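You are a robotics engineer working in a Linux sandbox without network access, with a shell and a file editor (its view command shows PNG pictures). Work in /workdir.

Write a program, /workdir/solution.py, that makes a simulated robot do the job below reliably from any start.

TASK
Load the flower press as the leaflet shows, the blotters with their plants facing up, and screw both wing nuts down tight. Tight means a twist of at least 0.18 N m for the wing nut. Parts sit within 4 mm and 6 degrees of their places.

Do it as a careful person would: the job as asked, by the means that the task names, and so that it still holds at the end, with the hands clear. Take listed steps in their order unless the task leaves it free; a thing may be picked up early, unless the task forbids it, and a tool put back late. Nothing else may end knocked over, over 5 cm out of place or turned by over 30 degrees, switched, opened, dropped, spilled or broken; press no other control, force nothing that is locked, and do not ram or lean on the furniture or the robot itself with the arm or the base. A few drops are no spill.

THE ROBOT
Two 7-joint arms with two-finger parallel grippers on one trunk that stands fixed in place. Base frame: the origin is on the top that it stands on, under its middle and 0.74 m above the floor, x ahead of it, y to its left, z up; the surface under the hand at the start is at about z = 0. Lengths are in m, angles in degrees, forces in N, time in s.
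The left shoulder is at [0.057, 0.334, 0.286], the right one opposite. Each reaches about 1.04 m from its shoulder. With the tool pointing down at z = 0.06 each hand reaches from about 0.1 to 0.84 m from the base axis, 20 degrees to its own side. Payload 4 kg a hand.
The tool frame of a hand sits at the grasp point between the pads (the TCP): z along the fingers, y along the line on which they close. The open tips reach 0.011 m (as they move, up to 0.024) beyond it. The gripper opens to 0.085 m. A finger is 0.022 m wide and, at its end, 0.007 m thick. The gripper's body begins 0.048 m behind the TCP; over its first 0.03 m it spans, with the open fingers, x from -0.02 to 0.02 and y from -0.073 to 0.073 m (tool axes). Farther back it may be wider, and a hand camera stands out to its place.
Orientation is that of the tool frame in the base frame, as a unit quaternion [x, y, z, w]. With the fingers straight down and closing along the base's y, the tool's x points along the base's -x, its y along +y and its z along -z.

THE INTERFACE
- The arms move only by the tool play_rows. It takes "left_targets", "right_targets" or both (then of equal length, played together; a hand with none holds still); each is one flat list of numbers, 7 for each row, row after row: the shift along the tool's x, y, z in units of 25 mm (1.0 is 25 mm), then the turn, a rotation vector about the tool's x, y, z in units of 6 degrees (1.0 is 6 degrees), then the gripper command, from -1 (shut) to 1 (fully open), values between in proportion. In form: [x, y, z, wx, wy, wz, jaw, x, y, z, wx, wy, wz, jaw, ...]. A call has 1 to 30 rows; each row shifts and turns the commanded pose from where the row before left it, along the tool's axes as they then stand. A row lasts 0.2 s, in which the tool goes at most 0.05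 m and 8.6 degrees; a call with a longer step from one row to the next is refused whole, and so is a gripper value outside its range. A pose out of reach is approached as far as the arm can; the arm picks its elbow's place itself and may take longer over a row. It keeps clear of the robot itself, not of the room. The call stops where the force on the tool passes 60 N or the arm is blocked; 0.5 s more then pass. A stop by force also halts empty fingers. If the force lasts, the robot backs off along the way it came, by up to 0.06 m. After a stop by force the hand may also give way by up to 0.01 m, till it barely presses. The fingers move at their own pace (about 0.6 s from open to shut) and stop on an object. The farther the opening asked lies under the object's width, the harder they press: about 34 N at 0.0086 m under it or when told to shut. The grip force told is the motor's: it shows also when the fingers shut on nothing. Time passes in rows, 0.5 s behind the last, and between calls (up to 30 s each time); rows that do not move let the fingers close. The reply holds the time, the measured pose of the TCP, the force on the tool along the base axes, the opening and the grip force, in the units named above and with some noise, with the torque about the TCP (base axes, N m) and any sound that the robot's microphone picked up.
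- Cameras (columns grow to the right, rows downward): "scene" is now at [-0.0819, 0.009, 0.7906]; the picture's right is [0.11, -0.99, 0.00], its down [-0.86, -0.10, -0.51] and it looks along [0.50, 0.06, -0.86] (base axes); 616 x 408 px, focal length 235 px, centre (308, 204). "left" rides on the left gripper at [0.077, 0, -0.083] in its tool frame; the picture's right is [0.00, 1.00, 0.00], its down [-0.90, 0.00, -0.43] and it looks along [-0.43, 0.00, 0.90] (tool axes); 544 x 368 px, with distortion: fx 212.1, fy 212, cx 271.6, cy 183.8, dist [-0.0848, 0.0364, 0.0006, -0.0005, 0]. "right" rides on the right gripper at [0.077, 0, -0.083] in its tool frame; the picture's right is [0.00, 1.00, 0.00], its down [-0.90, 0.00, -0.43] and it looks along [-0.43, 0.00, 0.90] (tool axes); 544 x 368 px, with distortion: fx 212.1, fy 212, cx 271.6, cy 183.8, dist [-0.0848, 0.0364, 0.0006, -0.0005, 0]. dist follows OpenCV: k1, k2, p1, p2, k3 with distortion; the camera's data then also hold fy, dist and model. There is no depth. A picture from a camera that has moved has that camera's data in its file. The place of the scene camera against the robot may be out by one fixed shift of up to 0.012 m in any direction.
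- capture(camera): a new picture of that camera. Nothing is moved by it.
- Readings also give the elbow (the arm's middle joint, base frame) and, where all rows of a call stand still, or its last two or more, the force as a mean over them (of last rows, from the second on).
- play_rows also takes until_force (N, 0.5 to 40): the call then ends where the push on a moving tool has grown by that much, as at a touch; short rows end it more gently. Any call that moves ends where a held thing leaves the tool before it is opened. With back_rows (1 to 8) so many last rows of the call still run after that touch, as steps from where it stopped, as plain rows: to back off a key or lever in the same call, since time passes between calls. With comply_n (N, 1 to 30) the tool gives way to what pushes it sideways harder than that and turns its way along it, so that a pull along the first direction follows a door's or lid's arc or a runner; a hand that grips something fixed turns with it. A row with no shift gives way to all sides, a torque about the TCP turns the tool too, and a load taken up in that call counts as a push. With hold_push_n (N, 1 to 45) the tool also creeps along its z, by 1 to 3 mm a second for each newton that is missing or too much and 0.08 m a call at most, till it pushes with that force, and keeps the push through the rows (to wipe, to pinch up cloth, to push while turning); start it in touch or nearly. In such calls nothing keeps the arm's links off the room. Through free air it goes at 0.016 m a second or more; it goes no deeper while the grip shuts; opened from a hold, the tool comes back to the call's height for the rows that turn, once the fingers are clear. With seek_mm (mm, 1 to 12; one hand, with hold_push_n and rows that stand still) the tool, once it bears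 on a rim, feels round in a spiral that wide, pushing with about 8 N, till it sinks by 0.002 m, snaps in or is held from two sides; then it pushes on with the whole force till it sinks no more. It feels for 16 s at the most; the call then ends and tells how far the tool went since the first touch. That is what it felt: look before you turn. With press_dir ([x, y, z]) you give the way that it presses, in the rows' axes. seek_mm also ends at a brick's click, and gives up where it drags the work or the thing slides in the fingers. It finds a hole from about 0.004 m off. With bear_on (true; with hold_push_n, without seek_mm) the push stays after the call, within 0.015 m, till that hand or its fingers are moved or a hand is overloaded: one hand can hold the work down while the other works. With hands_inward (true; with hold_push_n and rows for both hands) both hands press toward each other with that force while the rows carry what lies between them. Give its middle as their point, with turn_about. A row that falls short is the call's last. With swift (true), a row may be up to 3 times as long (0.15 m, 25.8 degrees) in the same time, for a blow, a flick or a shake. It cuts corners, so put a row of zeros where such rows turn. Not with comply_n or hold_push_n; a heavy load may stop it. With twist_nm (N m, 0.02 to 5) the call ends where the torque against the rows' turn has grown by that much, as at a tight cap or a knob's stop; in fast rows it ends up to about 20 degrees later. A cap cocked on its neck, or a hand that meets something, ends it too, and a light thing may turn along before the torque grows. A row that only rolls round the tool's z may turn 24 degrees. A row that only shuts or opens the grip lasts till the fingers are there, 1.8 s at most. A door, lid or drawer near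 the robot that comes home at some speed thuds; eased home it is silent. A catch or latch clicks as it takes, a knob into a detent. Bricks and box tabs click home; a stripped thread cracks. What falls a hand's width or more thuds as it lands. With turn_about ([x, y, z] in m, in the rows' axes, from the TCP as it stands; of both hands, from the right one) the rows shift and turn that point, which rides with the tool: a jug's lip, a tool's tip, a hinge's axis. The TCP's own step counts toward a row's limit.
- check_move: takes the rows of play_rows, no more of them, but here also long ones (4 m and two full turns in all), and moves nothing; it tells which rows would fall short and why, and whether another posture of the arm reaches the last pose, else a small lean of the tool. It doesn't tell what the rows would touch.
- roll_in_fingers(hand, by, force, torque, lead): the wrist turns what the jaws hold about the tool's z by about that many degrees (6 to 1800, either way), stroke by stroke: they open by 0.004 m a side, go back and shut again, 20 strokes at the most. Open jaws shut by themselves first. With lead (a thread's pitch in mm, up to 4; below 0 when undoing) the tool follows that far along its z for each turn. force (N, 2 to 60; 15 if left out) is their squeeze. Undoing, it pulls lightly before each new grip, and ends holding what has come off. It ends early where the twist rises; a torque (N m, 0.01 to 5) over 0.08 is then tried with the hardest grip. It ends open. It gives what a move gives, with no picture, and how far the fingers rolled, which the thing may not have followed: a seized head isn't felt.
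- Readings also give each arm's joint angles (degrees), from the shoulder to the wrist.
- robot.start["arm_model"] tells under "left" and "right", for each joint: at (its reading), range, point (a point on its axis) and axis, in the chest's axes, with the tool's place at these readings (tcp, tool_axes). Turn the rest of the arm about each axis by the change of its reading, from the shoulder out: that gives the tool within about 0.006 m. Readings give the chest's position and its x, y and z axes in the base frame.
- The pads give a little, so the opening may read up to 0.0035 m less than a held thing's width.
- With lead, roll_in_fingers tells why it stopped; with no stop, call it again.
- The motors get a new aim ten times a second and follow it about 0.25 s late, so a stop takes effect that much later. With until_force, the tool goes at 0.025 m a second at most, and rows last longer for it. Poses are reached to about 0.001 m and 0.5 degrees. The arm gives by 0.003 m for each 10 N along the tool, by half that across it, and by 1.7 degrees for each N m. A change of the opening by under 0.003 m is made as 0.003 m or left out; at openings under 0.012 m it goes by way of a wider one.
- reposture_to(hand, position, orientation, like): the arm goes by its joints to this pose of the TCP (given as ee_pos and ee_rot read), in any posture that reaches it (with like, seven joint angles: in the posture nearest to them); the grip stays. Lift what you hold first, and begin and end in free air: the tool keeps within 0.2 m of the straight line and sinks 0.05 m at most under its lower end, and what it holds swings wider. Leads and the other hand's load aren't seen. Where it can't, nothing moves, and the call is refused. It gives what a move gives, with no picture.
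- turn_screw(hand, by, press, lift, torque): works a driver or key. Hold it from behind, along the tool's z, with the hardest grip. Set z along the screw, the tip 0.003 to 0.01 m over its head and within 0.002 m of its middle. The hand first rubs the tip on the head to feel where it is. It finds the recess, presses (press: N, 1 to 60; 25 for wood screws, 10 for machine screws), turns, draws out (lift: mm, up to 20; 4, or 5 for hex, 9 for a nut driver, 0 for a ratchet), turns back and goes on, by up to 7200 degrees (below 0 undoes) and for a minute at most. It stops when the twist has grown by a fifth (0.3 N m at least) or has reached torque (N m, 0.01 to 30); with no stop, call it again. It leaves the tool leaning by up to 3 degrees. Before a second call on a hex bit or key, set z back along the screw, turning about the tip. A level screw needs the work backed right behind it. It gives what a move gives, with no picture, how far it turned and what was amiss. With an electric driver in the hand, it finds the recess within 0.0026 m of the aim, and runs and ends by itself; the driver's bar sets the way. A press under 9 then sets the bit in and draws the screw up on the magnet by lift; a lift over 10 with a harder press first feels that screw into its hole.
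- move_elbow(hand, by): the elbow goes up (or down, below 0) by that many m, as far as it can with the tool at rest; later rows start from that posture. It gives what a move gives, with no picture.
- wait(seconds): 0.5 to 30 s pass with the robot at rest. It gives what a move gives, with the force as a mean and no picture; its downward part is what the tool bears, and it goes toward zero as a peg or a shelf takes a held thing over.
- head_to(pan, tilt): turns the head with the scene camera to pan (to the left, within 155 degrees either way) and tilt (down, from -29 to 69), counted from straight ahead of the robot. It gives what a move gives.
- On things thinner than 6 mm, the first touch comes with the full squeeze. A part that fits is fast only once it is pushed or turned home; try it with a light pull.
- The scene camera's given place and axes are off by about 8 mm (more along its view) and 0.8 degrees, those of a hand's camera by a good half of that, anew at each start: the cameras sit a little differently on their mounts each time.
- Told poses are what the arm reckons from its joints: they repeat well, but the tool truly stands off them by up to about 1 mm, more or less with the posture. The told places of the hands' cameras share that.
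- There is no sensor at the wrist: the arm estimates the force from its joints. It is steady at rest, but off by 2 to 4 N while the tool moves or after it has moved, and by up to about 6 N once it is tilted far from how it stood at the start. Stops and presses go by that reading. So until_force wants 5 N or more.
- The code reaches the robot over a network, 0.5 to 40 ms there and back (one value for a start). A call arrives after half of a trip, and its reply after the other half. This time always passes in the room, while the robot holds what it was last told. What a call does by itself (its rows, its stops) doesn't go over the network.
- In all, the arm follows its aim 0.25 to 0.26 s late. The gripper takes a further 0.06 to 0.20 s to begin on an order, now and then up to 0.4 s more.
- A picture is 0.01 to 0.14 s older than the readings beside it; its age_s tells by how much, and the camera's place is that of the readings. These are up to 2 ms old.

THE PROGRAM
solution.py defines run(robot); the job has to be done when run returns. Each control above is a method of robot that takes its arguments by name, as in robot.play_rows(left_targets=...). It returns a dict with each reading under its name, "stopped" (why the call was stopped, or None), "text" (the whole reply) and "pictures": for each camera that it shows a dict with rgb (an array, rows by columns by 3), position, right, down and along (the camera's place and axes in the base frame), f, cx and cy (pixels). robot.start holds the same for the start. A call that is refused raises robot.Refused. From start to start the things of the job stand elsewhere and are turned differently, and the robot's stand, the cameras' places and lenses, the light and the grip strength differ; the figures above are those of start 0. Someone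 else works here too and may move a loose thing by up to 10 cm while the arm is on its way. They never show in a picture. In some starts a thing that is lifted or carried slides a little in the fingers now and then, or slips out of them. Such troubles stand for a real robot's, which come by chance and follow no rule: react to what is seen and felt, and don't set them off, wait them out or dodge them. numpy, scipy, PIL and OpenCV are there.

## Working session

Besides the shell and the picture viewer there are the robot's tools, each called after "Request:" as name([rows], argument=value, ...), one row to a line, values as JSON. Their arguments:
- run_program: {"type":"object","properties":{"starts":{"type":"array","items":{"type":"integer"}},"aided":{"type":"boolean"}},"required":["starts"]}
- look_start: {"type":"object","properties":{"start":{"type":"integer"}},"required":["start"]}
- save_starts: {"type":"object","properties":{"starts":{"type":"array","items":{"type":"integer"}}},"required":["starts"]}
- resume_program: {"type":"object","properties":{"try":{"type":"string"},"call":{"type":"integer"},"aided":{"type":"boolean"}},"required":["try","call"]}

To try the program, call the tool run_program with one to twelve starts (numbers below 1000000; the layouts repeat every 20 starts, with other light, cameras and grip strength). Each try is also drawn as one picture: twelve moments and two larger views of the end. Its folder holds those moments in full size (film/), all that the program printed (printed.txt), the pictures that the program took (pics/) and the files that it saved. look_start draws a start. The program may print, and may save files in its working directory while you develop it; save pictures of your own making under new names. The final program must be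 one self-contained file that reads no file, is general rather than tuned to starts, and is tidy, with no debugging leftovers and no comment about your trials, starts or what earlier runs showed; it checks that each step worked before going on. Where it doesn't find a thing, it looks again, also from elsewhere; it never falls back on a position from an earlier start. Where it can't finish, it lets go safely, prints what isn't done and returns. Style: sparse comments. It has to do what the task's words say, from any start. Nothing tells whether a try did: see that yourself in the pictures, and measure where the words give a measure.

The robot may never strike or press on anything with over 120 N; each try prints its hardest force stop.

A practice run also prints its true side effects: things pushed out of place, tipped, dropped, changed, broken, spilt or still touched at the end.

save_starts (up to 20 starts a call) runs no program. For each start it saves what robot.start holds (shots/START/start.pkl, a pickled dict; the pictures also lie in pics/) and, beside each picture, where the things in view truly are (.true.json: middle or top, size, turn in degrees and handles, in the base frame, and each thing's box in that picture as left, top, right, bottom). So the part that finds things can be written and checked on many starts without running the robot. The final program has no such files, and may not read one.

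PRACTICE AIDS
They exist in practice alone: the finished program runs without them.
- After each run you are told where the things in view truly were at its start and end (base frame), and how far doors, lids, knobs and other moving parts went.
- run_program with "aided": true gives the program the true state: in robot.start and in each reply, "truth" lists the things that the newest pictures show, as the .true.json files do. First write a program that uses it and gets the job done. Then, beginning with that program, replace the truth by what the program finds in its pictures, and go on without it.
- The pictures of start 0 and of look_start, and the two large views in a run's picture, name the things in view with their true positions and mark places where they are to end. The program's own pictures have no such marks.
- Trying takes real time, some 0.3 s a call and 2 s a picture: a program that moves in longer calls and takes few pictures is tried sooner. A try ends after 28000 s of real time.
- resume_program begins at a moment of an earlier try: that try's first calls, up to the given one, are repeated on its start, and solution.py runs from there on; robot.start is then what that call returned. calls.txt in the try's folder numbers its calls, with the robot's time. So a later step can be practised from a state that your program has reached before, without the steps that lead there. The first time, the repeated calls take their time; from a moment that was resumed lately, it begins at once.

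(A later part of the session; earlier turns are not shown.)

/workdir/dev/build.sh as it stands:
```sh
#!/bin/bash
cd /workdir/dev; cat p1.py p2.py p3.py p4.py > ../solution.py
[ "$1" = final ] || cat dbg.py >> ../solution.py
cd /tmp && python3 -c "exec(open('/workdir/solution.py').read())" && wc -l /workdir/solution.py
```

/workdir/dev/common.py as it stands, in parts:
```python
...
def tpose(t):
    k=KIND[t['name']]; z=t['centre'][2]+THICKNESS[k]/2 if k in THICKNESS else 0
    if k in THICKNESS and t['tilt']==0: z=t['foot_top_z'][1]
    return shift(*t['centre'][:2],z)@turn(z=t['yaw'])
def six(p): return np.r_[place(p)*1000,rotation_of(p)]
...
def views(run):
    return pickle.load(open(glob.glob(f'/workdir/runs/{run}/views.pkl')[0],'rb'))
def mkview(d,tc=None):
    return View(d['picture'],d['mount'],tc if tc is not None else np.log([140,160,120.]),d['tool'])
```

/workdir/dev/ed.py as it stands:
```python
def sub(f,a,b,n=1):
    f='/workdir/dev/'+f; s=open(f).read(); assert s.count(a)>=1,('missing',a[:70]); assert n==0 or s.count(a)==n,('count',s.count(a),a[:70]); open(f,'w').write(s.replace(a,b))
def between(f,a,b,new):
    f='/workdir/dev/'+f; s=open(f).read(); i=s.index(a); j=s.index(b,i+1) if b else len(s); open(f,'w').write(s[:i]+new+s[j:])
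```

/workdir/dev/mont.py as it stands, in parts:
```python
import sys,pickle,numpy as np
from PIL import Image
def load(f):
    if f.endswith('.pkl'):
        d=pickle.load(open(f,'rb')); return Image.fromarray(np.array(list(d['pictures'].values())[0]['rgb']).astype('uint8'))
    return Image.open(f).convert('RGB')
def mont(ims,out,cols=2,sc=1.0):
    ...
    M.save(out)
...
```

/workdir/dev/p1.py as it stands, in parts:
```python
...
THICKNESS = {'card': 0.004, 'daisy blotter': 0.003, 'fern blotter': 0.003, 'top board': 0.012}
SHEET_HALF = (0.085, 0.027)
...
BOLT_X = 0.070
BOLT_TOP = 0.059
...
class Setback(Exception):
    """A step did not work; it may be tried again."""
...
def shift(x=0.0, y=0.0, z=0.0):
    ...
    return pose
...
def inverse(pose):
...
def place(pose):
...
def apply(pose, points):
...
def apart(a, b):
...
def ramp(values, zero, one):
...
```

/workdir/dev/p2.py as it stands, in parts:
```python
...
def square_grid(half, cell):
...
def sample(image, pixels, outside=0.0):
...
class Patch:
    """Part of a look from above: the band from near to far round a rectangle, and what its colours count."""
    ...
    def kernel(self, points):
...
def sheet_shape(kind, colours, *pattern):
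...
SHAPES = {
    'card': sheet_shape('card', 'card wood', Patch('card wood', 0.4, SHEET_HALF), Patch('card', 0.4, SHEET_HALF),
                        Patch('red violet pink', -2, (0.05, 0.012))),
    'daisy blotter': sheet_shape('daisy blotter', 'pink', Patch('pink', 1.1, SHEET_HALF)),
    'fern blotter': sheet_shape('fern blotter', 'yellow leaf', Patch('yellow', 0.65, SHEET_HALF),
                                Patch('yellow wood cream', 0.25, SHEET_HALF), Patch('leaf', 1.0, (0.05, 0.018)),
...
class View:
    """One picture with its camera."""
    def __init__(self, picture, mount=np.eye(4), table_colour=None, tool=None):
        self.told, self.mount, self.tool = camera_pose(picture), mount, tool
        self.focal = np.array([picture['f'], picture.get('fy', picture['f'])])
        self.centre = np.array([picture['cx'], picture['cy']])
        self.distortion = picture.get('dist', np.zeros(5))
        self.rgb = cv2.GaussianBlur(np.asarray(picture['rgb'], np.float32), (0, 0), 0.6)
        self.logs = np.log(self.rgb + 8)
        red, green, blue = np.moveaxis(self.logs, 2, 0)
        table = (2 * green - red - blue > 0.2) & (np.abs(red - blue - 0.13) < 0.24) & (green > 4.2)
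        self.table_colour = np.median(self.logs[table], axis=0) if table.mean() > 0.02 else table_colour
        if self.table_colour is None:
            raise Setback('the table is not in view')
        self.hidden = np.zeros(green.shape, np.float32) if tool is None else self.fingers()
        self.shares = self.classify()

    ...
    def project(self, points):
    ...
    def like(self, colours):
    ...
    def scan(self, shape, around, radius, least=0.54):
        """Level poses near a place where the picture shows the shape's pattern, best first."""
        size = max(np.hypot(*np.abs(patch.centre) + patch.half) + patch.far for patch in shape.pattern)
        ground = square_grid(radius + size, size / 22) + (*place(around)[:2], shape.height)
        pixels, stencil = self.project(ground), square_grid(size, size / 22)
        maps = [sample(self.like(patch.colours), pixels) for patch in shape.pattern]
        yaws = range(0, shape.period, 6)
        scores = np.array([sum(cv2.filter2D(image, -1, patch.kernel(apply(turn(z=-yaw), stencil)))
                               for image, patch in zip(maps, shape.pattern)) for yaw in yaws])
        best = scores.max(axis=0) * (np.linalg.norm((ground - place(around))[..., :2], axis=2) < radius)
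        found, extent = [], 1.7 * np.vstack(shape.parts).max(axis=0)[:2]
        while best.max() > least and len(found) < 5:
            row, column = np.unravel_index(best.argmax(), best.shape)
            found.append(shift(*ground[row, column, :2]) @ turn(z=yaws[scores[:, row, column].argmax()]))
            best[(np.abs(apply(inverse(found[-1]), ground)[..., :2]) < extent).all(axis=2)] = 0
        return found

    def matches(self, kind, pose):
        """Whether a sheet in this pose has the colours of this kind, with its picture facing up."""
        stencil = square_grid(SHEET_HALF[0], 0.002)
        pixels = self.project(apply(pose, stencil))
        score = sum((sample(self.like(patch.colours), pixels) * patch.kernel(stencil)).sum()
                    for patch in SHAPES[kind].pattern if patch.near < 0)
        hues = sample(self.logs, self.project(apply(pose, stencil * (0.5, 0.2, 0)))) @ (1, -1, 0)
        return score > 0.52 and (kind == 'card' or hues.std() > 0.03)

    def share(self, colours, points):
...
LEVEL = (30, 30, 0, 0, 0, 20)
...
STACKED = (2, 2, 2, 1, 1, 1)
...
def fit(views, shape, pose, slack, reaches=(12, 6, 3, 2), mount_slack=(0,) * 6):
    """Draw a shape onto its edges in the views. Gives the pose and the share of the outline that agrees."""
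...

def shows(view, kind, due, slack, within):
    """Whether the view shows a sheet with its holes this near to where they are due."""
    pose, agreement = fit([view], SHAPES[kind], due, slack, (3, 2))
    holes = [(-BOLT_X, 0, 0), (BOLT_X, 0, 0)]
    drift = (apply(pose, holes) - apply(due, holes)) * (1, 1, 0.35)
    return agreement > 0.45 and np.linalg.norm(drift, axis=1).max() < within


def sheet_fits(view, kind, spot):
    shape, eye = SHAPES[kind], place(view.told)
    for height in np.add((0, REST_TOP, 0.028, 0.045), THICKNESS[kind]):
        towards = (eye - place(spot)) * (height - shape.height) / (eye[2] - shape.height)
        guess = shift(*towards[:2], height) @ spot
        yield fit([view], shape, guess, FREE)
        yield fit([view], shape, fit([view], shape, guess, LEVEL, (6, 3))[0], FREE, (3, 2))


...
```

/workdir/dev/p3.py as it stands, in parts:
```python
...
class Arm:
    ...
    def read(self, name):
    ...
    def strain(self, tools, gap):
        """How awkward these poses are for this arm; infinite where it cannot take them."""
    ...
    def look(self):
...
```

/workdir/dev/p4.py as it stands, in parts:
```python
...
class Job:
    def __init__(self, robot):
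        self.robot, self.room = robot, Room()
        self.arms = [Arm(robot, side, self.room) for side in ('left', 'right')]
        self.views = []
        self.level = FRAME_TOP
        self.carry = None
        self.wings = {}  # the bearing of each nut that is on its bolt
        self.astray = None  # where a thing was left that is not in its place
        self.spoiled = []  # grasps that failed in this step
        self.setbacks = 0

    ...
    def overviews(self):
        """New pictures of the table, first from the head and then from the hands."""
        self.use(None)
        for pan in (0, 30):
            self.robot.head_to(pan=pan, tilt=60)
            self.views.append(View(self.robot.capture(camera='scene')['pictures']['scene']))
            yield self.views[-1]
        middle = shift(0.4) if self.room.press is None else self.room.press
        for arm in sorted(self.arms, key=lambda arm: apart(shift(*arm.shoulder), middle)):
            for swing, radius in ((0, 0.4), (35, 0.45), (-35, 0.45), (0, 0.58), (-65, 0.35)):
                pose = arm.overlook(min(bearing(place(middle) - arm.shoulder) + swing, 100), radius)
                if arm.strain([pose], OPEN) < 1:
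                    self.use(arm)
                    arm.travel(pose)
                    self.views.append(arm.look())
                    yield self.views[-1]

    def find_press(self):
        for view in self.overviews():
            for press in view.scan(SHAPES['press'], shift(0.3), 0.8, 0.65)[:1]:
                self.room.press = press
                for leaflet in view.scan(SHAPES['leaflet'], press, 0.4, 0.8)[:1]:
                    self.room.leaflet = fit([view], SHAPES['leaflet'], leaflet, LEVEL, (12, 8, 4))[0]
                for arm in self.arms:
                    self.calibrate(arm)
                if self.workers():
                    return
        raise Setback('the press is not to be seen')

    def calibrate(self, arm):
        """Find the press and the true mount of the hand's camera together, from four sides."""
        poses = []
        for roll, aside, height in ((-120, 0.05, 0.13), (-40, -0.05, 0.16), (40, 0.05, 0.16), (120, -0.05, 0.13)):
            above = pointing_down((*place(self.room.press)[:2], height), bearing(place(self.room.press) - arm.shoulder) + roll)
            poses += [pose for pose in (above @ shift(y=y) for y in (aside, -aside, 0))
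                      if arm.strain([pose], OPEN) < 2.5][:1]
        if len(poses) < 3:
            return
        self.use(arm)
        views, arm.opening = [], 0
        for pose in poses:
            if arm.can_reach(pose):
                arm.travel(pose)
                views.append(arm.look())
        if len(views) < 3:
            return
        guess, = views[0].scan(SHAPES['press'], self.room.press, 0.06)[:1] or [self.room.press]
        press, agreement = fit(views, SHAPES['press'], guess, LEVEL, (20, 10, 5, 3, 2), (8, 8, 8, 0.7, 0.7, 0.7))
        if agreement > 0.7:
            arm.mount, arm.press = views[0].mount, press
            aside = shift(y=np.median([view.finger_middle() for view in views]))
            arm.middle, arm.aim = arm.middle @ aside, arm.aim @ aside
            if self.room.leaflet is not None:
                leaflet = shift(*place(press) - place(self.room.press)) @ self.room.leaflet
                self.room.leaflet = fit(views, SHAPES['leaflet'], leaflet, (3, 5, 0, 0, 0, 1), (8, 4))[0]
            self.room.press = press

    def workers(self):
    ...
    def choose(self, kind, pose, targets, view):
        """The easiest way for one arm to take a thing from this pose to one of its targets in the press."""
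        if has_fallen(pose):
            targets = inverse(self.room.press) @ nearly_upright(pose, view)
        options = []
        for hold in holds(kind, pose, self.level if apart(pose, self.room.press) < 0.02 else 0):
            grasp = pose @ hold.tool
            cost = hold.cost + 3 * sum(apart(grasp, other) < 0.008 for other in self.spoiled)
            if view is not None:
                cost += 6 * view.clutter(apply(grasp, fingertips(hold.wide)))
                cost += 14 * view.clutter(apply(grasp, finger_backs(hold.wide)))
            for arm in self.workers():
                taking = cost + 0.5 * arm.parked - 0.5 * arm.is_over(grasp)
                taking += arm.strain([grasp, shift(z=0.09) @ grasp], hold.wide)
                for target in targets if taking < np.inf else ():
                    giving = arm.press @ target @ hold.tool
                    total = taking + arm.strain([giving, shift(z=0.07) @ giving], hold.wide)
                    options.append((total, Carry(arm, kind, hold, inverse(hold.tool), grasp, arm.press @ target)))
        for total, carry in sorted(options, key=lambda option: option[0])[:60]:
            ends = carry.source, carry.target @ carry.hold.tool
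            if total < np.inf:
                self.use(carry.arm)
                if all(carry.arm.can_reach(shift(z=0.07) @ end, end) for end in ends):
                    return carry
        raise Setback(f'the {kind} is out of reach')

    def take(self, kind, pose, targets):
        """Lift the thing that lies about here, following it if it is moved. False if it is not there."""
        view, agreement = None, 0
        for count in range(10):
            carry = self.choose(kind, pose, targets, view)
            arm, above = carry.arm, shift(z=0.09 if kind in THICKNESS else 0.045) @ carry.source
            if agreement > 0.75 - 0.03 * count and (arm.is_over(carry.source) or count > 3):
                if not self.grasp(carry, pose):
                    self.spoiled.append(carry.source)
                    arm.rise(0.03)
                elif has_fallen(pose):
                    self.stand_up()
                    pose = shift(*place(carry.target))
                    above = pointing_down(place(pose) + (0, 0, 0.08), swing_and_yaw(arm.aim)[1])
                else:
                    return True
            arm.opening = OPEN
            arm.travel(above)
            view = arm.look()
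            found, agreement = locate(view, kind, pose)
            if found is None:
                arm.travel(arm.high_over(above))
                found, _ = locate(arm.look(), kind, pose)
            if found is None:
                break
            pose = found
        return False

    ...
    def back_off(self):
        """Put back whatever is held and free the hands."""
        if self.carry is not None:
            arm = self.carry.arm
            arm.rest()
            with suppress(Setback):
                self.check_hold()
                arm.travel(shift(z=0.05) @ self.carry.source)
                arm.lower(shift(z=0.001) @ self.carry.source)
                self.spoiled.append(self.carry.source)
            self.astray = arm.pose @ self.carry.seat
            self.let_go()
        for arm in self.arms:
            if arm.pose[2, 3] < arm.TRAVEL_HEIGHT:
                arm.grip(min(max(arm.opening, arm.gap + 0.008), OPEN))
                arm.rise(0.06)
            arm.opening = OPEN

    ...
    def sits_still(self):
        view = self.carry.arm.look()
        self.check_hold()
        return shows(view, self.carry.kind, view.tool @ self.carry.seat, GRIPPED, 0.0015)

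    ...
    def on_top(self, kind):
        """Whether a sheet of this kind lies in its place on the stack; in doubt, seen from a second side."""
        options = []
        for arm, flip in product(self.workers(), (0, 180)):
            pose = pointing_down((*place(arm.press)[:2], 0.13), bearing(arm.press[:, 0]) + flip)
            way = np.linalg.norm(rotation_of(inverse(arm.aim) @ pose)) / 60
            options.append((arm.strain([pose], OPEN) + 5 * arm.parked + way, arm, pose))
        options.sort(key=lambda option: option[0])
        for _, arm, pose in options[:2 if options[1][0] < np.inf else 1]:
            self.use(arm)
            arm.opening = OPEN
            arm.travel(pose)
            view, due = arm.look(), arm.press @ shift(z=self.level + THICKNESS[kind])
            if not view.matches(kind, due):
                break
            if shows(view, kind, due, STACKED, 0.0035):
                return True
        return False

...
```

```bash
cd /workdir/dev; cat > t_top3.py <<'E'
from common import *
from multiprocessing import Pool
cv2.setNumThreads(1)
exec(open('/tmp/patch.py').read())
D=pickle.load(open('/tmp/top.pkl','rb'))
def bright(d,G):
    v=mkview(d)
    if not G: return v
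    g=G/(np.exp(v.table_colour[1])-8)
    return mkview({**d,'picture':{**d['picture'],'rgb':np.clip(np.asarray(d['picture']['rgb'],float)*g,0,255)}})
def one(a):
    i,G=a; o=D[i]; v=bright(o['d'],G); kind,due=o['kind'],o['due']
    stencil = square_grid(SHEET_HALF[0], 0.002); pixels = v.project(apply(due, stencil))
    sc=[sum((sample(v.like(p.colours), pixels) * p.kernel(stencil)).sum() for p in SHAPES[k].pattern if p.near < 0) for k in THICKNESS]
    pose,q=fit([v],SHAPES[kind],due,STACKED,(3,2))
    ends=[v.share(SHAPES[kind].colours,apply(due@shift(x,y),square_grid(0.006,0.002))) for x in(-.072,.072) for y in (-.016,.016)]
    tips=[v.share('grey cream',apply(o['press']@shift(x,0,BOLT_TOP),square_grid(0.002,0.0005))) for x in(-.07,.07)]
    hues = sample(v.logs, v.project(apply(due, stencil * (0.5, 0.2, 0)))) @ (1, -1, 0)
    return np.array([*sc,q,min(ends),min(tips),hues.std()])
I=[i for i,o in enumerate(D) if o['ok']]
with Pool(2) as p:
  for G in eval(sys.argv[1]):
    R=p.map(one,[(i,G) for i in I]); print('G',G,'scores card daisy fern top | q corners tips hue')
    for k in THICKNESS:
        A=np.array([r for r,i in zip(R,I) if D[i]['kind']==k]); print(' ',k[:4],'min',A.min(0),'med',np.median(A,0),'max',A.max(0)[:4])
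E
python3 t_top3.py "(0,110,220,240)"
```

```text
G 0 scores card daisy fern top | q corners tips hue
  card min [ 0.68  0.    0.02 -0.02  0.55  0.92  0.57  0.  ] med [ 0.73  0.    0.03 -0.01  0.68  0.95  0.79  0.01] max [0.74 0.   0.06 0.04]
  dais min [-1.39  0.76  0.   -0.34  0.69  0.77  0.58  0.08] med [-1.33  0.88  0.01 -0.28  0.86  0.97  0.71  0.13] max [-1.02  0.9   0.04 -0.27]
  fern min [0.06 0.   0.66 0.01 0.78 0.27 0.54 0.06] med [0.09 0.   1.02 0.04 0.87 0.7  0.79 0.1 ] max [0.16 0.01 1.05 0.11]
  top  min [-0.61  0.01 -0.64  0.82  0.81  0.38  0.7   0.28] med [-0.57  0.02 -0.59  0.93  0.87  0.89  0.86  0.31] max [-0.54  0.02 -0.47  0.95]
G 110 scores card daisy fern top | q corners tips hue
  card min [ 0.65  0.    0.02 -0.02  0.47  0.89  0.63  0.  ] med [0.71 0.   0.05 0.01 0.66 0.94 0.81 0.01] max [0.73 0.   0.09 0.06]
  dais min [-1.35  0.46 -0.05 -0.41  0.69  0.11  0.68  0.08] med [-1.25  0.85  0.01 -0.3   0.86  0.97  0.78  0.13] max [-0.43  0.89  0.02 -0.28]
  fern min [ 0.03  0.    0.54 -0.75  0.78  0.    0.69  0.06] med [0.09 0.   1.   0.05 0.86 0.57 0.79 0.09] max [0.17 0.   1.04 0.18]
  top  min [-0.6   0.01 -0.64  0.75  0.81  0.03  0.84  0.27] med [-0.56  0.02 -0.6   0.95  0.86  0.93  0.91  0.3 ] max [-0.54  0.02 -0.53  0.96]
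G 220 scores card daisy fern top | q corners tips hue
  card min [ 0.59  0.   -0.01 -0.01  0.56  0.81  0.46  0.01] med [0.7  0.   0.02 0.02 0.7  0.93 0.6  0.02] max [0.72 0.   0.15 0.1 ]
  dais min [-1.05  0.52  0.03 -0.34  0.71  0.36  0.45  0.06] med [-0.85  0.61  0.07 -0.32  0.87  0.54  0.56  0.09] max [-0.56  0.71  0.11 -0.29]
  fern min [0.12 0.   0.58 0.02 0.76 0.24 0.5  0.06] med [0.21 0.   0.74 0.07 0.85 0.27 0.56 0.08] max [0.23 0.02 0.79 0.19]
  top  min [-0.64  0.01 -0.56  0.54  0.79  0.23  0.55  0.29] med [-0.6   0.02 -0.48  0.78  0.86  0.3   0.63  0.33] max [-0.58  0.02 -0.4   0.82]
G 240 scores card daisy fern top | q corners tips hue
  card min [ 0.54  0.   -0.01  0.03  0.53  0.7   0.44  0.02] med [0.64 0.   0.05 0.08 0.69 0.88 0.51 0.05] max [0.68 0.   0.21 0.11]
  dais min [-0.57  0.19  0.14 -0.21  0.66  0.09  0.38  0.04] med [-0.39  0.33  0.19 -0.17  0.82  0.1   0.49  0.07] max [-0.14  0.42  0.25 -0.07]
  fern min [ 0.08  0.    0.46 -0.16  0.78  0.14  0.43  0.06] med [ 0.17  0.01  0.62 -0.03  0.85  0.17  0.49  0.08] max [0.2  0.03 0.68 0.13]
  top  min [-0.68  0.01 -0.56  0.31  0.8   0.14  0.51  0.28] med [-0.65  0.02 -0.47  0.58  0.87  0.19  0.55  0.32] max [-0.61  0.03 -0.42  0.71]
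```

```bash
cd /workdir/dev; python3 - <<'E'
from ed import *
sub('p2.py',"""    'daisy blotter': sheet_shape('daisy blotter', 'pink', Patch('pink', 1.1, SHEET_HALF)),""","""    'daisy blotter': sheet_shape('daisy blotter', 'pink', Patch('pink', 0.7, SHEET_HALF),
                                 Patch('pink grey cream', 0.35, SHEET_HALF)),""")
sub('t_top3.py',"ends=[v.share(SHAPES[kind].colours,","ends=[v.share('card',")
sub('t_top3.py',"min(ends)","(min(ends) if kind=='card' else -max(ends))")
E
python3 t_top3.py "(0,220,240)"
```

```text
G 0 scores card daisy fern top | q corners tips hue
  card min [ 0.68  0.01  0.02 -0.02  0.55  0.54  0.57  0.  ] med [ 0.73  0.01  0.03 -0.01  0.68  0.87  0.79  0.01] max [0.74 0.01 0.06 0.04]
  dais min [-1.39  0.8   0.   -0.34  0.69 -0.    0.58  0.08] med [-1.33  0.89  0.01 -0.28  0.86 -0.    0.71  0.13] max [-1.02  0.9   0.04 -0.27]
  fern min [ 0.06  0.01  0.66  0.01  0.78 -0.15  0.54  0.06] med [ 0.09  0.01  1.02  0.04  0.87 -0.09  0.79  0.1 ] max [0.16 0.06 1.05 0.11]
  top  min [-0.61  0.02 -0.64  0.82  0.81 -0.33  0.7   0.28] med [-0.57  0.03 -0.59  0.93  0.87 -0.13  0.86  0.31] max [-0.54  0.05 -0.47  0.95]
G 220 scores card daisy fern top | q corners tips hue
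  card min [ 0.59  0.   -0.01 -0.01  0.56  0.45  0.46  0.01] med [0.7  0.01 0.02 0.02 0.7  0.72 0.6  0.02] max [0.72 0.01 0.15 0.1 ]
  dais min [-1.05  0.62  0.03 -0.34  0.71 -0.    0.45  0.06] med [-0.85  0.68  0.07 -0.32  0.87 -0.    0.56  0.09] max [-0.56  0.75  0.11 -0.29]
  fern min [ 0.12  0.02  0.58  0.02  0.76 -0.43  0.5   0.06] med [ 0.21  0.05  0.74  0.07  0.85 -0.39  0.56  0.08] max [0.23 0.1  0.79 0.19]
  top  min [-0.64  0.03 -0.56  0.54  0.79 -0.36  0.55  0.29] med [-0.6   0.04 -0.48  0.78  0.86 -0.3   0.63  0.33] max [-0.58  0.09 -0.4   0.82]
G 240 scores card daisy fern top | q corners tips hue
  card min [ 0.54  0.   -0.01  0.03  0.53  0.44  0.44  0.02] med [0.64 0.01 0.05 0.08 0.69 0.52 0.51 0.05] max [0.68 0.01 0.21 0.11]
  dais min [-0.57  0.35  0.14 -0.21  0.66 -0.    0.38  0.04] med [-0.39  0.46  0.19 -0.17  0.82 -0.    0.49  0.07] max [-0.14  0.54  0.25 -0.07]
  fern min [ 0.08  0.06  0.46 -0.16  0.78 -0.39  0.43  0.06] med [ 0.17  0.08  0.62 -0.03  0.85 -0.31  0.49  0.08] max [0.2  0.14 0.68 0.13]
  top  min [-0.68  0.05 -0.56  0.31  0.8  -0.36  0.51  0.28] med [-0.65  0.07 -0.47  0.58  0.87 -0.26  0.55  0.32] max [-0.61  0.12 -0.42  0.71]
```

```bash
cd /workdir/dev; python3 - <<'E'
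from ed import *
sub('p2.py',"""        self.hidden = np.zeros(green.shape""","""        self.allowance = 0.15 * ramp(np.exp(self.table_colour[1]), 203, 243)  # for colours that are washed out
        self.hidden = np.zeros(green.shape""")
sub('p2.py',"while best.max() > least and","while best.max() > least - self.allowance and")
sub('p2.py',"return score > 0.52 and","return score > 0.52 - self.allowance and")
between('p2.py',"def shows(view","def sheet_fits",'''def shows(view, kind, due, slack, aside, above):
    """Whether the view shows a sheet with its holes this near to where they are due."""
    pose, agreement = fit([view], SHAPES[kind], due, slack, (3, 2))
    holes = [(-BOLT_X, 0, 0), (BOLT_X, 0, 0)]
    drift = (apply(pose, holes) - apply(due, holes)) / (aside, aside, above)
    return agreement > 0.45 and np.linalg.norm(drift, axis=1).max() < 1


def shows_threaded(view, kind, press, height):
    """Whether a sheet at this height covers the stack to its corners, with both bolts standing out of it."""
    due = press @ shift(z=height)
    tips = [view.share('grey cream', apply(press @ shift(x, 0, BOLT_TOP), square_grid(0.002, 0.0005)))
            for x in (-BOLT_X, BOLT_X)]
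    card = [view.share('card', apply(due @ shift(x, y), square_grid(0.006, 0.002)))
            for x in (-BOLT_X, BOLT_X) for y in (-0.016, 0.016)]
    return min(tips) > 0.2 and np.ptp(card) < 0.55 and shows(view, kind, due, STACKED, 0.004, 0.0035)


''')
sub('p4.py',"GRIPPED, 0.0015)","GRIPPED, 0.0015, 0.0045)")
sub('p4.py',"""            view, due = arm.look(), arm.press @ shift(z=self.level + THICKNESS[kind])
            if not view.matches(kind, due):
                break
            if shows(view, kind, due, STACKED, 0.0035):
""","""            view, height = arm.look(), self.level + THICKNESS[kind]
            if view.matches(kind, arm.press @ shift(z=height)) and shows_threaded(view, kind, arm.press, height):
""")
sub('p4.py',"self.room.press, 0.06)[:1]","self.room.press, 0.09)[:1]")
between('p4.py',"    def find_press","    def calibrate",'''    def find_press(self):
        for view in self.overviews():
            for press in view.scan(SHAPES['press'], shift(0.3), 0.8, 0.65)[:1]:
                self.room.press, self.room.leaflet = press, leaflet_behind(view, press)
                if self.room.leaflet is not None or self.setbacks:
                    for arm in self.arms:
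                        self.calibrate(arm)
                if self.workers():
                    if view.tool is None:
                        error = shift(*place(self.room.press) - place(press))
                        view.mount = self.head_mount = inverse(view.told) @ error @ view.told
                    return
        raise Setback('the press and its leaflet are not to be seen')

''')
sub('p4.py',"View(self.robot.capture(camera='scene')['pictures']['scene']))","View(self.robot.capture(camera='scene')['pictures']['scene'], self.head_mount))")
sub('p4.py',"        self.views = []\n","        self.views = []\n        self.head_mount = np.eye(4)\n")
sub('p2.py',"def sheet_fits(",'''def leaflet_behind(view, press):
    for spot in view.scan(SHAPES['leaflet'], press, 0.4, 0.7):
        if (apply(inverse(spot), [place(press), (0, 0, 0)])[:, 1] < (-0.14, -0.3)).all():
            return fit([view], SHAPES['leaflet'], spot, LEVEL, (12, 8, 4))[0]
    return None


def sheet_fits(''')
E
cat > t_leaf.py <<'E'
from common import *
import os
from multiprocessing import Pool
cv2.setNumThreads(1)
def score(v,sh,p):
    g=square_grid(.25,.003); px=v.project(apply(shift(z=sh.height-p[2,3])@p,g)); return round(float(sum((sample(v.like(q.colours),px)*q.kernel(g)).sum() for q in sh.pattern)),2)
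def one(a):
    if '_' in a: pic=views(a)[0]['picture']; s=int(a.split('start')[1])
    else: s=int(a); pic=pickle.load(open(f'/workdir/shots/{s}/start.pkl','rb'))['pictures']['scene']
    T=[t for k in (s,s%20+120,s%20+140) for c in('scene','left','right') for t in json.load(open(f'/workdir/shots/{k}/pics/000_{c}.true.json'))['things']]
    v=View(pic); P=v.scan(SHAPES['press'],shift(.3),.8,.65)
    tp=[tpose(t) for t in T if t['name']=='press bottom board'][0]; tl=[tpose(t) for t in T if t['name']=='flower press leaflet'][0]
    if not P or apart(P[0],tp)>.06: return a,'nopress',[(six(p)[:2].round(),score(v,SHAPES['press'],p)) for p in P]
    l=leaflet_behind(v,P[0])
    if l is None: return a,'noleaf'
    e=six(inverse(tl)@shift(*place(tp)-place(P[0]))@l)[[0,1,5]]
    return a,np.r_[e,score(v,SHAPES['leaflet'],l),score(v,SHAPES['press'],P[0]),max([score(v,SHAPES['press'],p) for p in P[1:]]+[0])]
A=[r for r in sorted(os.listdir('../runs')) if r[:3] in('016','017','018','024')]+[str(s) for s in range(100,140)]
with Pool(2) as p: R=p.map(one,A)
print([r for r in R if isinstance(r[1],str)])
for sel in (True,False):
    X=np.array([r[1] for r in R if not isinstance(r[1],str) and ('_' in r[0])==sel]); print(X.min(0),np.median(X,0),X.max(0))
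E
time python3 t_leaf.py
```

```text
[('114', 'noleaf')]
[-18.21  -4.04  -1.79   1.07   0.73   0.  ] [-3.72  3.01  0.08  1.12  0.96  0.  ] [17.06  7.54  0.83  1.17  1.01  0.  ]
[-23.3   -3.33  -1.18   0.92   0.7    0.  ] [-3.59  2.84  0.23  1.12  0.97  0.  ] [11.51  7.    1.12  1.17  1.03  0.  ]
real	0m42.998s
user	1m20.353s
sys	0m2.181s
```

```bash
cd /workdir/dev; python3 - <<'E'
from ed import *
sub('p4.py',"apart(grasp, other) < 0.008 for other in self.spoiled","apart(grasp, other.source) < 0.008 for other in self.spoiled")
sub('p4.py',"""                taking += arm.strain([grasp,""","""                taking += 0.6 * sum(other.arm is arm for other in self.spoiled)
                taking += arm.strain([grasp,""")
sub('p4.py',"self.spoiled.append(carry.source)","self.spoiled.append(carry)")
sub('p4.py',"self.spoiled.append(self.carry.source)","self.spoiled.append(self.carry)")
sub('p4.py',"""            if found is None:
                break
""","""            if found is None:
                self.spoiled.append(carry)
                break
""")
sub('p4.py',"# grasps that failed in this step","# carries that failed in this step")
E
./build.sh
```

```text
1326 /workdir/solution.py
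```

Request:
run_program(starts=[19,170,142,109,101,188], aided=true)

```text
start 19: the program ran to its end; ended at 976 s after 594 calls; force stops 0; side effects: none; picture: runs/030_start19/film.png
truly, at the start (base frame, m): corrugated card middle [0.198, 0.246, 0.016], turned -87.0 degrees; daisy blotter middle [0.272, -0.241, 0.016], turned -111.0 degrees; corrugated card middle [0.356, -0.274, 0.016], turned -111.0 degrees; fern blotter middle [0.287, 0.251, 0.016], turned -87.0 degrees; corrugated card middle [0.188, -0.209, 0.016], turned -111.0 degrees; press top board middle [0.411, 0.233, 0.02], turned -79.0 degrees; wing nut middle [0.446, 0.109, 0.009], turned -152.0 degrees; wing nut middle [0.428, -0.049, 0.009], turned 134.0 degrees; flower press leaflet middle [0.588, 0.004, 0.133], turned -89.0 degrees; press bottom board middle [0.33, 0.01, 0.032], turned -90.0 degrees; sheet rest middle [0.272, -0.241, 0.007], turned -111.0 degrees; sheet rest middle [0.287, 0.251, 0.007], turned -87.0 degrees; six-sided mold tube middle [0.295, -0.43, 0.038], turned -98.0 degrees; round mold tube middle [0.4, -0.47, 0.038], turned -90.0 degrees; square mold tube middle [0.305, -0.515, 0.038], turned -78.0 degrees
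truly, at the end (base frame, m): corrugated card middle [0.329, 0.01, 0.026], turned -90.0 degrees; corrugated card middle [0.329, 0.01, 0.019], turned -90.0 degrees; fern blotter middle [0.329, 0.009, 0.029], turned -90.0 degrees; corrugated card middle [0.33, 0.011, 0.033], turned -91.0 degrees; press top board middle [0.33, 0.011, 0.041], turned -91.0 degrees; wing nut middle [0.33, -0.06, 0.056], turned 57.0 degrees; wing nut middle [0.33, 0.08, 0.056], turned 77.0 degrees; mast stand middle [0.1, 0.625, 0.011], turned -90.0 degrees; cabin roof middle [0.215, 0.68, 0.027], turned -90.0 degrees; purple peg doll middle [-0.03, 0.655, 0.027], turned -180.0 degrees; blue peg doll middle [-0.03, 0.735, 0.027], turned -180.0 degrees; wick bar middle [0.225, -0.725, 0.007], turned -87.0 degrees; ark leaflet middle [0.394, 0.8, 0.133], turned -90.0 degrees; square mold tube middle [0.305, -0.515, 0.038], turned -78.0 degrees; six-sided mold tube middle [0.295, -0.43, 0.038], turned -98.0 degrees
The press is loaded and both wing nuts are tight.
t 975.7 calls 594 pics 55

start 170: the program ran to its end; ended at 962 s after 601 calls; force stops 0; side effects: none; picture: runs/030_start170/film.png
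truly, at the start (base frame, m): corrugated card middle [0.189, 0.721, 0.016], turned -97.0 degrees; daisy blotter middle [0.24, 0.199, 0.016], turned -83.0 degrees; corrugated card middle [0.329, 0.21, 0.016], turned -83.0 degrees; fern blotter middle [0.278, 0.71, 0.016], turned -97.0 degrees; corrugated card middle [0.15, 0.187, 0.016], turned -83.0 degrees; press top board middle [0.446, 0.727, 0.016], turned 166.0 degrees; wing nut middle [0.224, 0.33, 0.009], turned 17.0 degrees; wing nut middle [0.125, 0.563, 0.009], turned 165.0 degrees; round mold tube middle [0.35, -0.02, 0.038], turned -90.0 degrees; sheet rest middle [0.278, 0.71, 0.007], turned -97.0 degrees; six-sided mold tube middle [0.245, 0.02, 0.038], turned -98.0 degrees; square mold tube middle [0.255, -0.065, 0.038], turned -78.0 degrees; sheet rest middle [0.24, 0.199, 0.007], turned -83.0 degrees; candle mold leaflet middle [0.544, -0.255, 0.133], turned -90.0 degrees; ark mast middle [0.05, 1.075, 0.068], turned -90.0 degrees; press bottom board middle [0.28, 0.46, 0.032], turned -90.0 degrees
truly, at the end (base frame, m): corrugated card middle [0.281, 0.459, 0.033], turned -90.0 degrees; daisy blotter middle [0.281, 0.459, 0.022], turned 90.0 degrees; corrugated card middle [0.281, 0.459, 0.019], turned 90.0 degrees; corrugated card middle [0.281, 0.459, 0.026], turned 90.0 degrees; press top board middle [0.282, 0.459, 0.041], turned -90.0 degrees; wing nut middle [0.28, 0.39, 0.056], turned -42.0 degrees; wing nut middle [0.281, 0.53, 0.056], turned 119.0 degrees; sheet rest middle [0.279, 0.71, 0.007], turned -97.0 degrees; press bottom board middle [0.28, 0.46, 0.032], turned -90.0 degrees
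The press is loaded and both wing nuts are tight.
t 961.8 calls 601 pics 57

start 142: the program ran to its end; ended at 1067 s after 658 calls; force stops 0; side effects: none; picture: runs/030_start142/film.png
truly, at the start (base frame, m): corrugated card middle [0.229, 0.233, 0.016], turned -88.0 degrees; daisy blotter middle [0.272, -0.227, 0.016], turned -80.0 degrees; corrugated card middle [0.361, -0.212, 0.016], turned -80.0 degrees; fern blotter middle [0.319, 0.237, 0.016], turned -88.0 degrees; corrugated card middle [0.183, -0.242, 0.016], turned -80.0 degrees; press top board middle [0.39, 0.334, 0.015], turned -59.0 degrees; wing nut middle [0.087, 0.135, 0.009], turned 83.0 degrees; wing nut middle [0.178, -0.12, 0.009], turned 97.0 degrees; flower press leaflet middle [0.602, 0.01, 0.133], turned -91.0 degrees; sheet rest middle [0.319, 0.237, 0.007], turned -88.0 degrees; press bottom board middle [0.33, 0.01, 0.032], turned -90.0 degrees; sheet rest middle [0.272, -0.227, 0.007], turned -80.0 degrees; six-sided mold tube middle [0.295, -0.43, 0.038], turned -98.0 degrees; round mold tube middle [0.4, -0.47, 0.038], turned -90.0 degrees
truly, at the end (base frame, m): corrugated card middle [0.331, 0.009, 0.033], turned -90.0 degrees; daisy blotter middle [0.331, 0.011, 0.022], turned -90.0 degrees; corrugated card middle [0.33, 0.01, 0.019], turned -90.0 degrees; fern blotter middle [0.331, 0.011, 0.029], turned -91.0 degrees; corrugated card middle [0.332, 0.011, 0.026], turned -90.0 degrees; press top board middle [0.331, 0.011, 0.041], turned -91.0 degrees; wing nut middle [0.33, 0.08, 0.056], turned -18.0 degrees; wing nut middle [0.33, -0.06, 0.056], turned 46.0 degrees; ark mast middle [0.1, 0.625, 0.068], turned -90.0 degrees; mast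 stand middle [0.1, 0.625, 0.011], turned -90.0 degrees; cabin roof middle [0.215, 0.68, 0.027], turned -90.0 degrees; purple peg doll middle [-0.03, 0.655, 0.027], turned -180.0 degrees; blue peg doll middle [-0.03, 0.735, 0.027], turned -180.0 degrees; wooden giraffe middle [0.04, 0.868, 0.042], turned -88.0 degrees; wick bar middle [0.225, -0.725, 0.007], turned -87.0 degrees; wooden sheep middle [-0.035, 0.889, 0.02], turned -97.0 degrees
The press is loaded and both wing nuts are tight.
t 1066.8 calls 658 pics 60

start 109: the program ran to its end; ended at 1040 s after 632 calls; force stops 0; side effects: none; picture: runs/030_start109/film.png
truly, at the start (base frame, m): corrugated card middle [0.535, 0.418, 0.016], turned -129.0 degrees; daisy blotter middle [0.182, 0.036, 0.016], turned -156.0 degrees; corrugated card middle [0.219, -0.046, 0.016], turned -156.0 degrees; fern blotter middle [0.605, 0.361, 0.016], turned -129.0 degrees; corrugated card middle [0.145, 0.118, 0.016], turned -156.0 degrees; press top board middle [0.8, 0.221, 0.006], turned -43.0 degrees; wing nut middle [0.415, 0.295, 0.009], turned 62.0 degrees; wing nut middle [0.479, 0.066, 0.009], turned -153.0 degrees; flower press leaflet middle [0.6, -0.039, 0.133], turned -136.0 degrees; press bottom board middle [0.417, 0.163, 0.032], turned -135.0 degrees; sheet rest middle [0.605, 0.361, 0.007], turned -129.0 degrees; sheet rest middle [0.182, 0.036, 0.007], turned -156.0 degrees; six-sided mold tube middle [0.081, -0.124, 0.038], turned -143.0 degrees
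truly, at the end (base frame, m): corrugated card middle [0.417, 0.163, 0.033], turned -135.0 degrees; daisy blotter middle [0.418, 0.163, 0.022], turned -135.0 degrees; fern blotter middle [0.418, 0.163, 0.029], turned -135.0 degrees; corrugated card middle [0.419, 0.163, 0.026], turned -135.0 degrees; press top board middle [0.419, 0.162, 0.041], turned 45.0 degrees; wing nut middle [0.368, 0.114, 0.056], turned -135.0 degrees; wing nut middle [0.467, 0.212, 0.056], turned 80.0 degrees; candle mold leaflet middle [0.098, -0.529, 0.133], turned -135.0 degrees; wick pin middle [-0.173, -0.527, 0.052], turned -135.0 degrees
The press is loaded and both wing nuts are tight.
t 1039.6 calls 632 pics 63

start 101: the program ran to its end; ended at 1120 s after 700 calls; force stops 0; side effects: none; picture: runs/030_start101/film.png
truly, at the start (base frame, m): corrugated card middle [0.553, 0.426, 0.016], turned -135.0 degrees; daisy blotter middle [0.259, 0.07, 0.016], turned -144.0 degrees; corrugated card middle [0.312, -0.004, 0.016], turned -144.0 degrees; fern blotter middle [0.617, 0.362, 0.016], turned -135.0 degrees; corrugated card middle [0.207, 0.143, 0.016], turned -144.0 degrees; press top board middle [0.432, 0.483, 0.006], turned -167.0 degrees; wing nut middle [0.475, 0.072, 0.009], turned 147.0 degrees; wing nut middle [0.581, 0.205, 0.009], turned -138.0 degrees; sheet rest middle [0.617, 0.362, 0.007], turned -135.0 degrees; sheet rest middle [0.259, 0.07, 0.007], turned -144.0 degrees; flower press leaflet middle [0.653, 0.042, 0.133], turned -137.0 degrees; press bottom board middle [0.453, 0.198, 0.032], turned -135.0 degrees; six-sided mold tube middle [0.117, -0.088, 0.038], turned -143.0 degrees; round mold tube middle [0.163, -0.191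, 0.038], turned -135.0 degrees
truly, at the end (base frame, m): corrugated card middle [0.452, 0.197, 0.033], turned -135.0 degrees; daisy blotter middle [0.453, 0.198, 0.022], turned -135.0 degrees; corrugated card middle [0.453, 0.197, 0.019], turned -135.0 degrees; fern blotter middle [0.452, 0.196, 0.029], turned -135.0 degrees; corrugated card middle [0.452, 0.196, 0.026], turned -135.0 degrees; press top board middle [0.452, 0.196, 0.041], turned -135.0 degrees; wing nut middle [0.403, 0.149, 0.056], turned -30.0 degrees; wing nut middle [0.502, 0.247, 0.056], turned 94.0 degrees; candle mold leaflet middle [0.133, -0.494, 0.133], turned -135.0 degrees; wick pin middle [-0.138, -0.491, 0.052], turned -135.0 degrees
Setback: the move was stopped
The press is loaded and both wing nuts are tight.
t 1120.5 calls 700 pics 67

start 188: the program ran to its end; ended at 958 s after 602 calls; force stops 0; side effects: none; picture: runs/030_start188/film.png
truly, at the start (base frame, m): corrugated card middle [0.495, 0.478, 0.016], turned -124.0 degrees; daisy blotter middle [0.21, 0.117, 0.016], turned -164.0 degrees; corrugated card middle [0.234, 0.03, 0.016], turned -164.0 degrees; fern blotter middle [0.57, 0.428, 0.016], turned -124.0 degrees; corrugated card middle [0.185, 0.204, 0.016], turned -164.0 degrees; press top board middle [0.645, 0.378, 0.02], turned -124.0 degrees; wing nut middle [0.571, 0.186, 0.009], turned -112.0 degrees; wing nut middle [0.545, 0.115, 0.009], turned -164.0 degrees; sheet rest middle [0.57, 0.428, 0.007], turned -124.0 degrees; press bottom board middle [0.453, 0.198, 0.032], turned -135.0 degrees; sheet rest middle [0.21, 0.117, 0.007], turned -164.0 degrees; flower press leaflet middle [0.663, 0.04, 0.133], turned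 -136.0 degrees; six-sided mold tube middle [0.117, -0.088, 0.038], turned -143.0 degrees; round mold tube middle [0.163, -0.191, 0.038], turned -135.0 degrees
truly, at the end (base frame, m): corrugated card middle [0.451, 0.197, 0.033], turned -136.0 degrees; daisy blotter middle [0.451, 0.197, 0.022], turned -136.0 degrees; corrugated card middle [0.451, 0.197, 0.026], turned -136.0 degrees; fern blotter middle [0.451, 0.197, 0.029], turned -136.0 degrees; corrugated card middle [0.451, 0.198, 0.019], turned -136.0 degrees; press top board middle [0.451, 0.197, 0.041], turned -136.0 degrees; wing nut middle [0.403, 0.149, 0.056], turned -88.0 degrees; wing nut middle [0.502, 0.247, 0.056], turned 86.0 degrees; candle mold leaflet middle [0.133, -0.494, 0.133], turned -135.0 degrees; wick pin middle [-0.138, -0.491, 0.052], turned -135.0 degrees
The press is loaded and both wing nuts are tight.
t 957.6 calls 602 pics 56
```

```bash
cd /workdir/dev; cat > T <<'E'
#!/usr/bin/env python3
# T prefix : per try, the last stroke of each nut, failed checks and retries
import sys,glob,re
for d in sorted(glob.glob(f'/workdir/runs/{sys.argv[1]}*/log.txt')):
    L=open(d).read().split('\n'); out=[]; last=None
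    for l in L:
        if ' stroke ' in l: last=l
        if 'nut_height' in l and 'SETBACK' not in l and last:
            out.append('Mz %s z %s'%(re.search(r'M \[[^,]*, [^,]*, ([^\]]*)\]',last)[1],l.split()[2])); last=None
    c=lambda p:sum(bool(re.search(p,l)) for l in L)
    print(d.split('/')[-2],'; '.join(out),'| grasp-',c('grasp .* False'),'lower-',c('lower False'),'shows-',c('shows False'),'locate-',c('locate .* None'),'left',c('left the tool'),'setb',c('BACK OFF'),'thud',c('thud'))
E
chmod +x T; ./T 024; ./T 030; ./L 030_start101 'left the|SETBACK|on_top|None' 160; ./build.sh && cat chaos.py >> ../solution.py
```

```text
024_start14 Mz 0.69 z 46.4; Mz 0.73 z 46.1 | grasp- 0 lower- 0 shows- 0 locate- 0 left 0 setb 0 thud 0
024_start15 Mz 0.85 z 46.6; Mz 0.75 z 46.2 | grasp- 0 lower- 0 shows- 0 locate- 0 left 0 setb 0 thud 0
024_start16 Mz 0.4 z 43.4; Mz 0.59 z 45.1 | grasp- 0 lower- 0 shows- 0 locate- 0 left 0 setb 0 thud 0
024_start17 Mz 0.66 z 46.7; Mz 0.68 z 45.9 | grasp- 0 lower- 2 shows- 2 locate- 0 left 0 setb 0 thud 0
024_start19 Mz 1.07 z 46.5; Mz 0.72 z 47.0 | grasp- 0 lower- 2 shows- 7 locate- 0 left 3 setb 6 thud 0
024_start4 Mz 0.62 z 46.7; Mz 0.64 z 45.9 | grasp- 0 lower- 0 shows- 0 locate- 0 left 0 setb 1 thud 0
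030_start101 Mz 0.71 z 46.5; Mz 0.61 z 46.6 | grasp- 0 lower- 0 shows- 1 locate- 4 left 1 setb 1 thud 1
030_start109 Mz 0.67 z 45.3; Mz 0.73 z 44.5 | grasp- 0 lower- 0 shows- 0 locate- 0 left 0 setb 0 thud 0
030_start142 Mz 0.66 z 46.3; Mz 0.73 z 47.5 | grasp- 0 lower- 0 shows- 0 locate- 0 left 0 setb 0 thud 0
030_start170 Mz 0.53 z 45.5; Mz 0.58 z 44.8 | grasp- 0 lower- 0 shows- 0 locate- 0 left 0 setb 0 thud 0
030_start188 Mz 0.78 z 46.4; Mz 0.46 z 46.8 | grasp- 0 lower- 0 shows- 1 locate- 0 left 0 setb 0 thud 0
030_start19 Mz 0.73 z 46.8; Mz 0.66 z 44.7 | grasp- 0 lower- 0 shows- 0 locate- 0 left 0 setb 0 thud 0
 138.5 on_top card True q 0.66
 180.4 on_top daisy blotter True q 0.88
 208.6 call 176 play_rows stopped in row 6 (right hand): the held thing left the tool; the commanded pose is now the measured one | right joints allow a turn ab
 208.6 SETBACK in lay the move was stopped
 245.6 on_top card False q 0.86
 300.6 on_top card True q 0.66
 306.3 locate fern blotter None q 0.00 
 316.6 locate fern blotter None q 0.00 
 366.8 on_top fern blotter True q 0.89
 408.1 on_top card True q 0.64
 429.5 locate top board None q 0.00 
 439.0 locate top board None q 0.00 
 497.7 on_top top board True q 0.84
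1326 /workdir/solution.py
```

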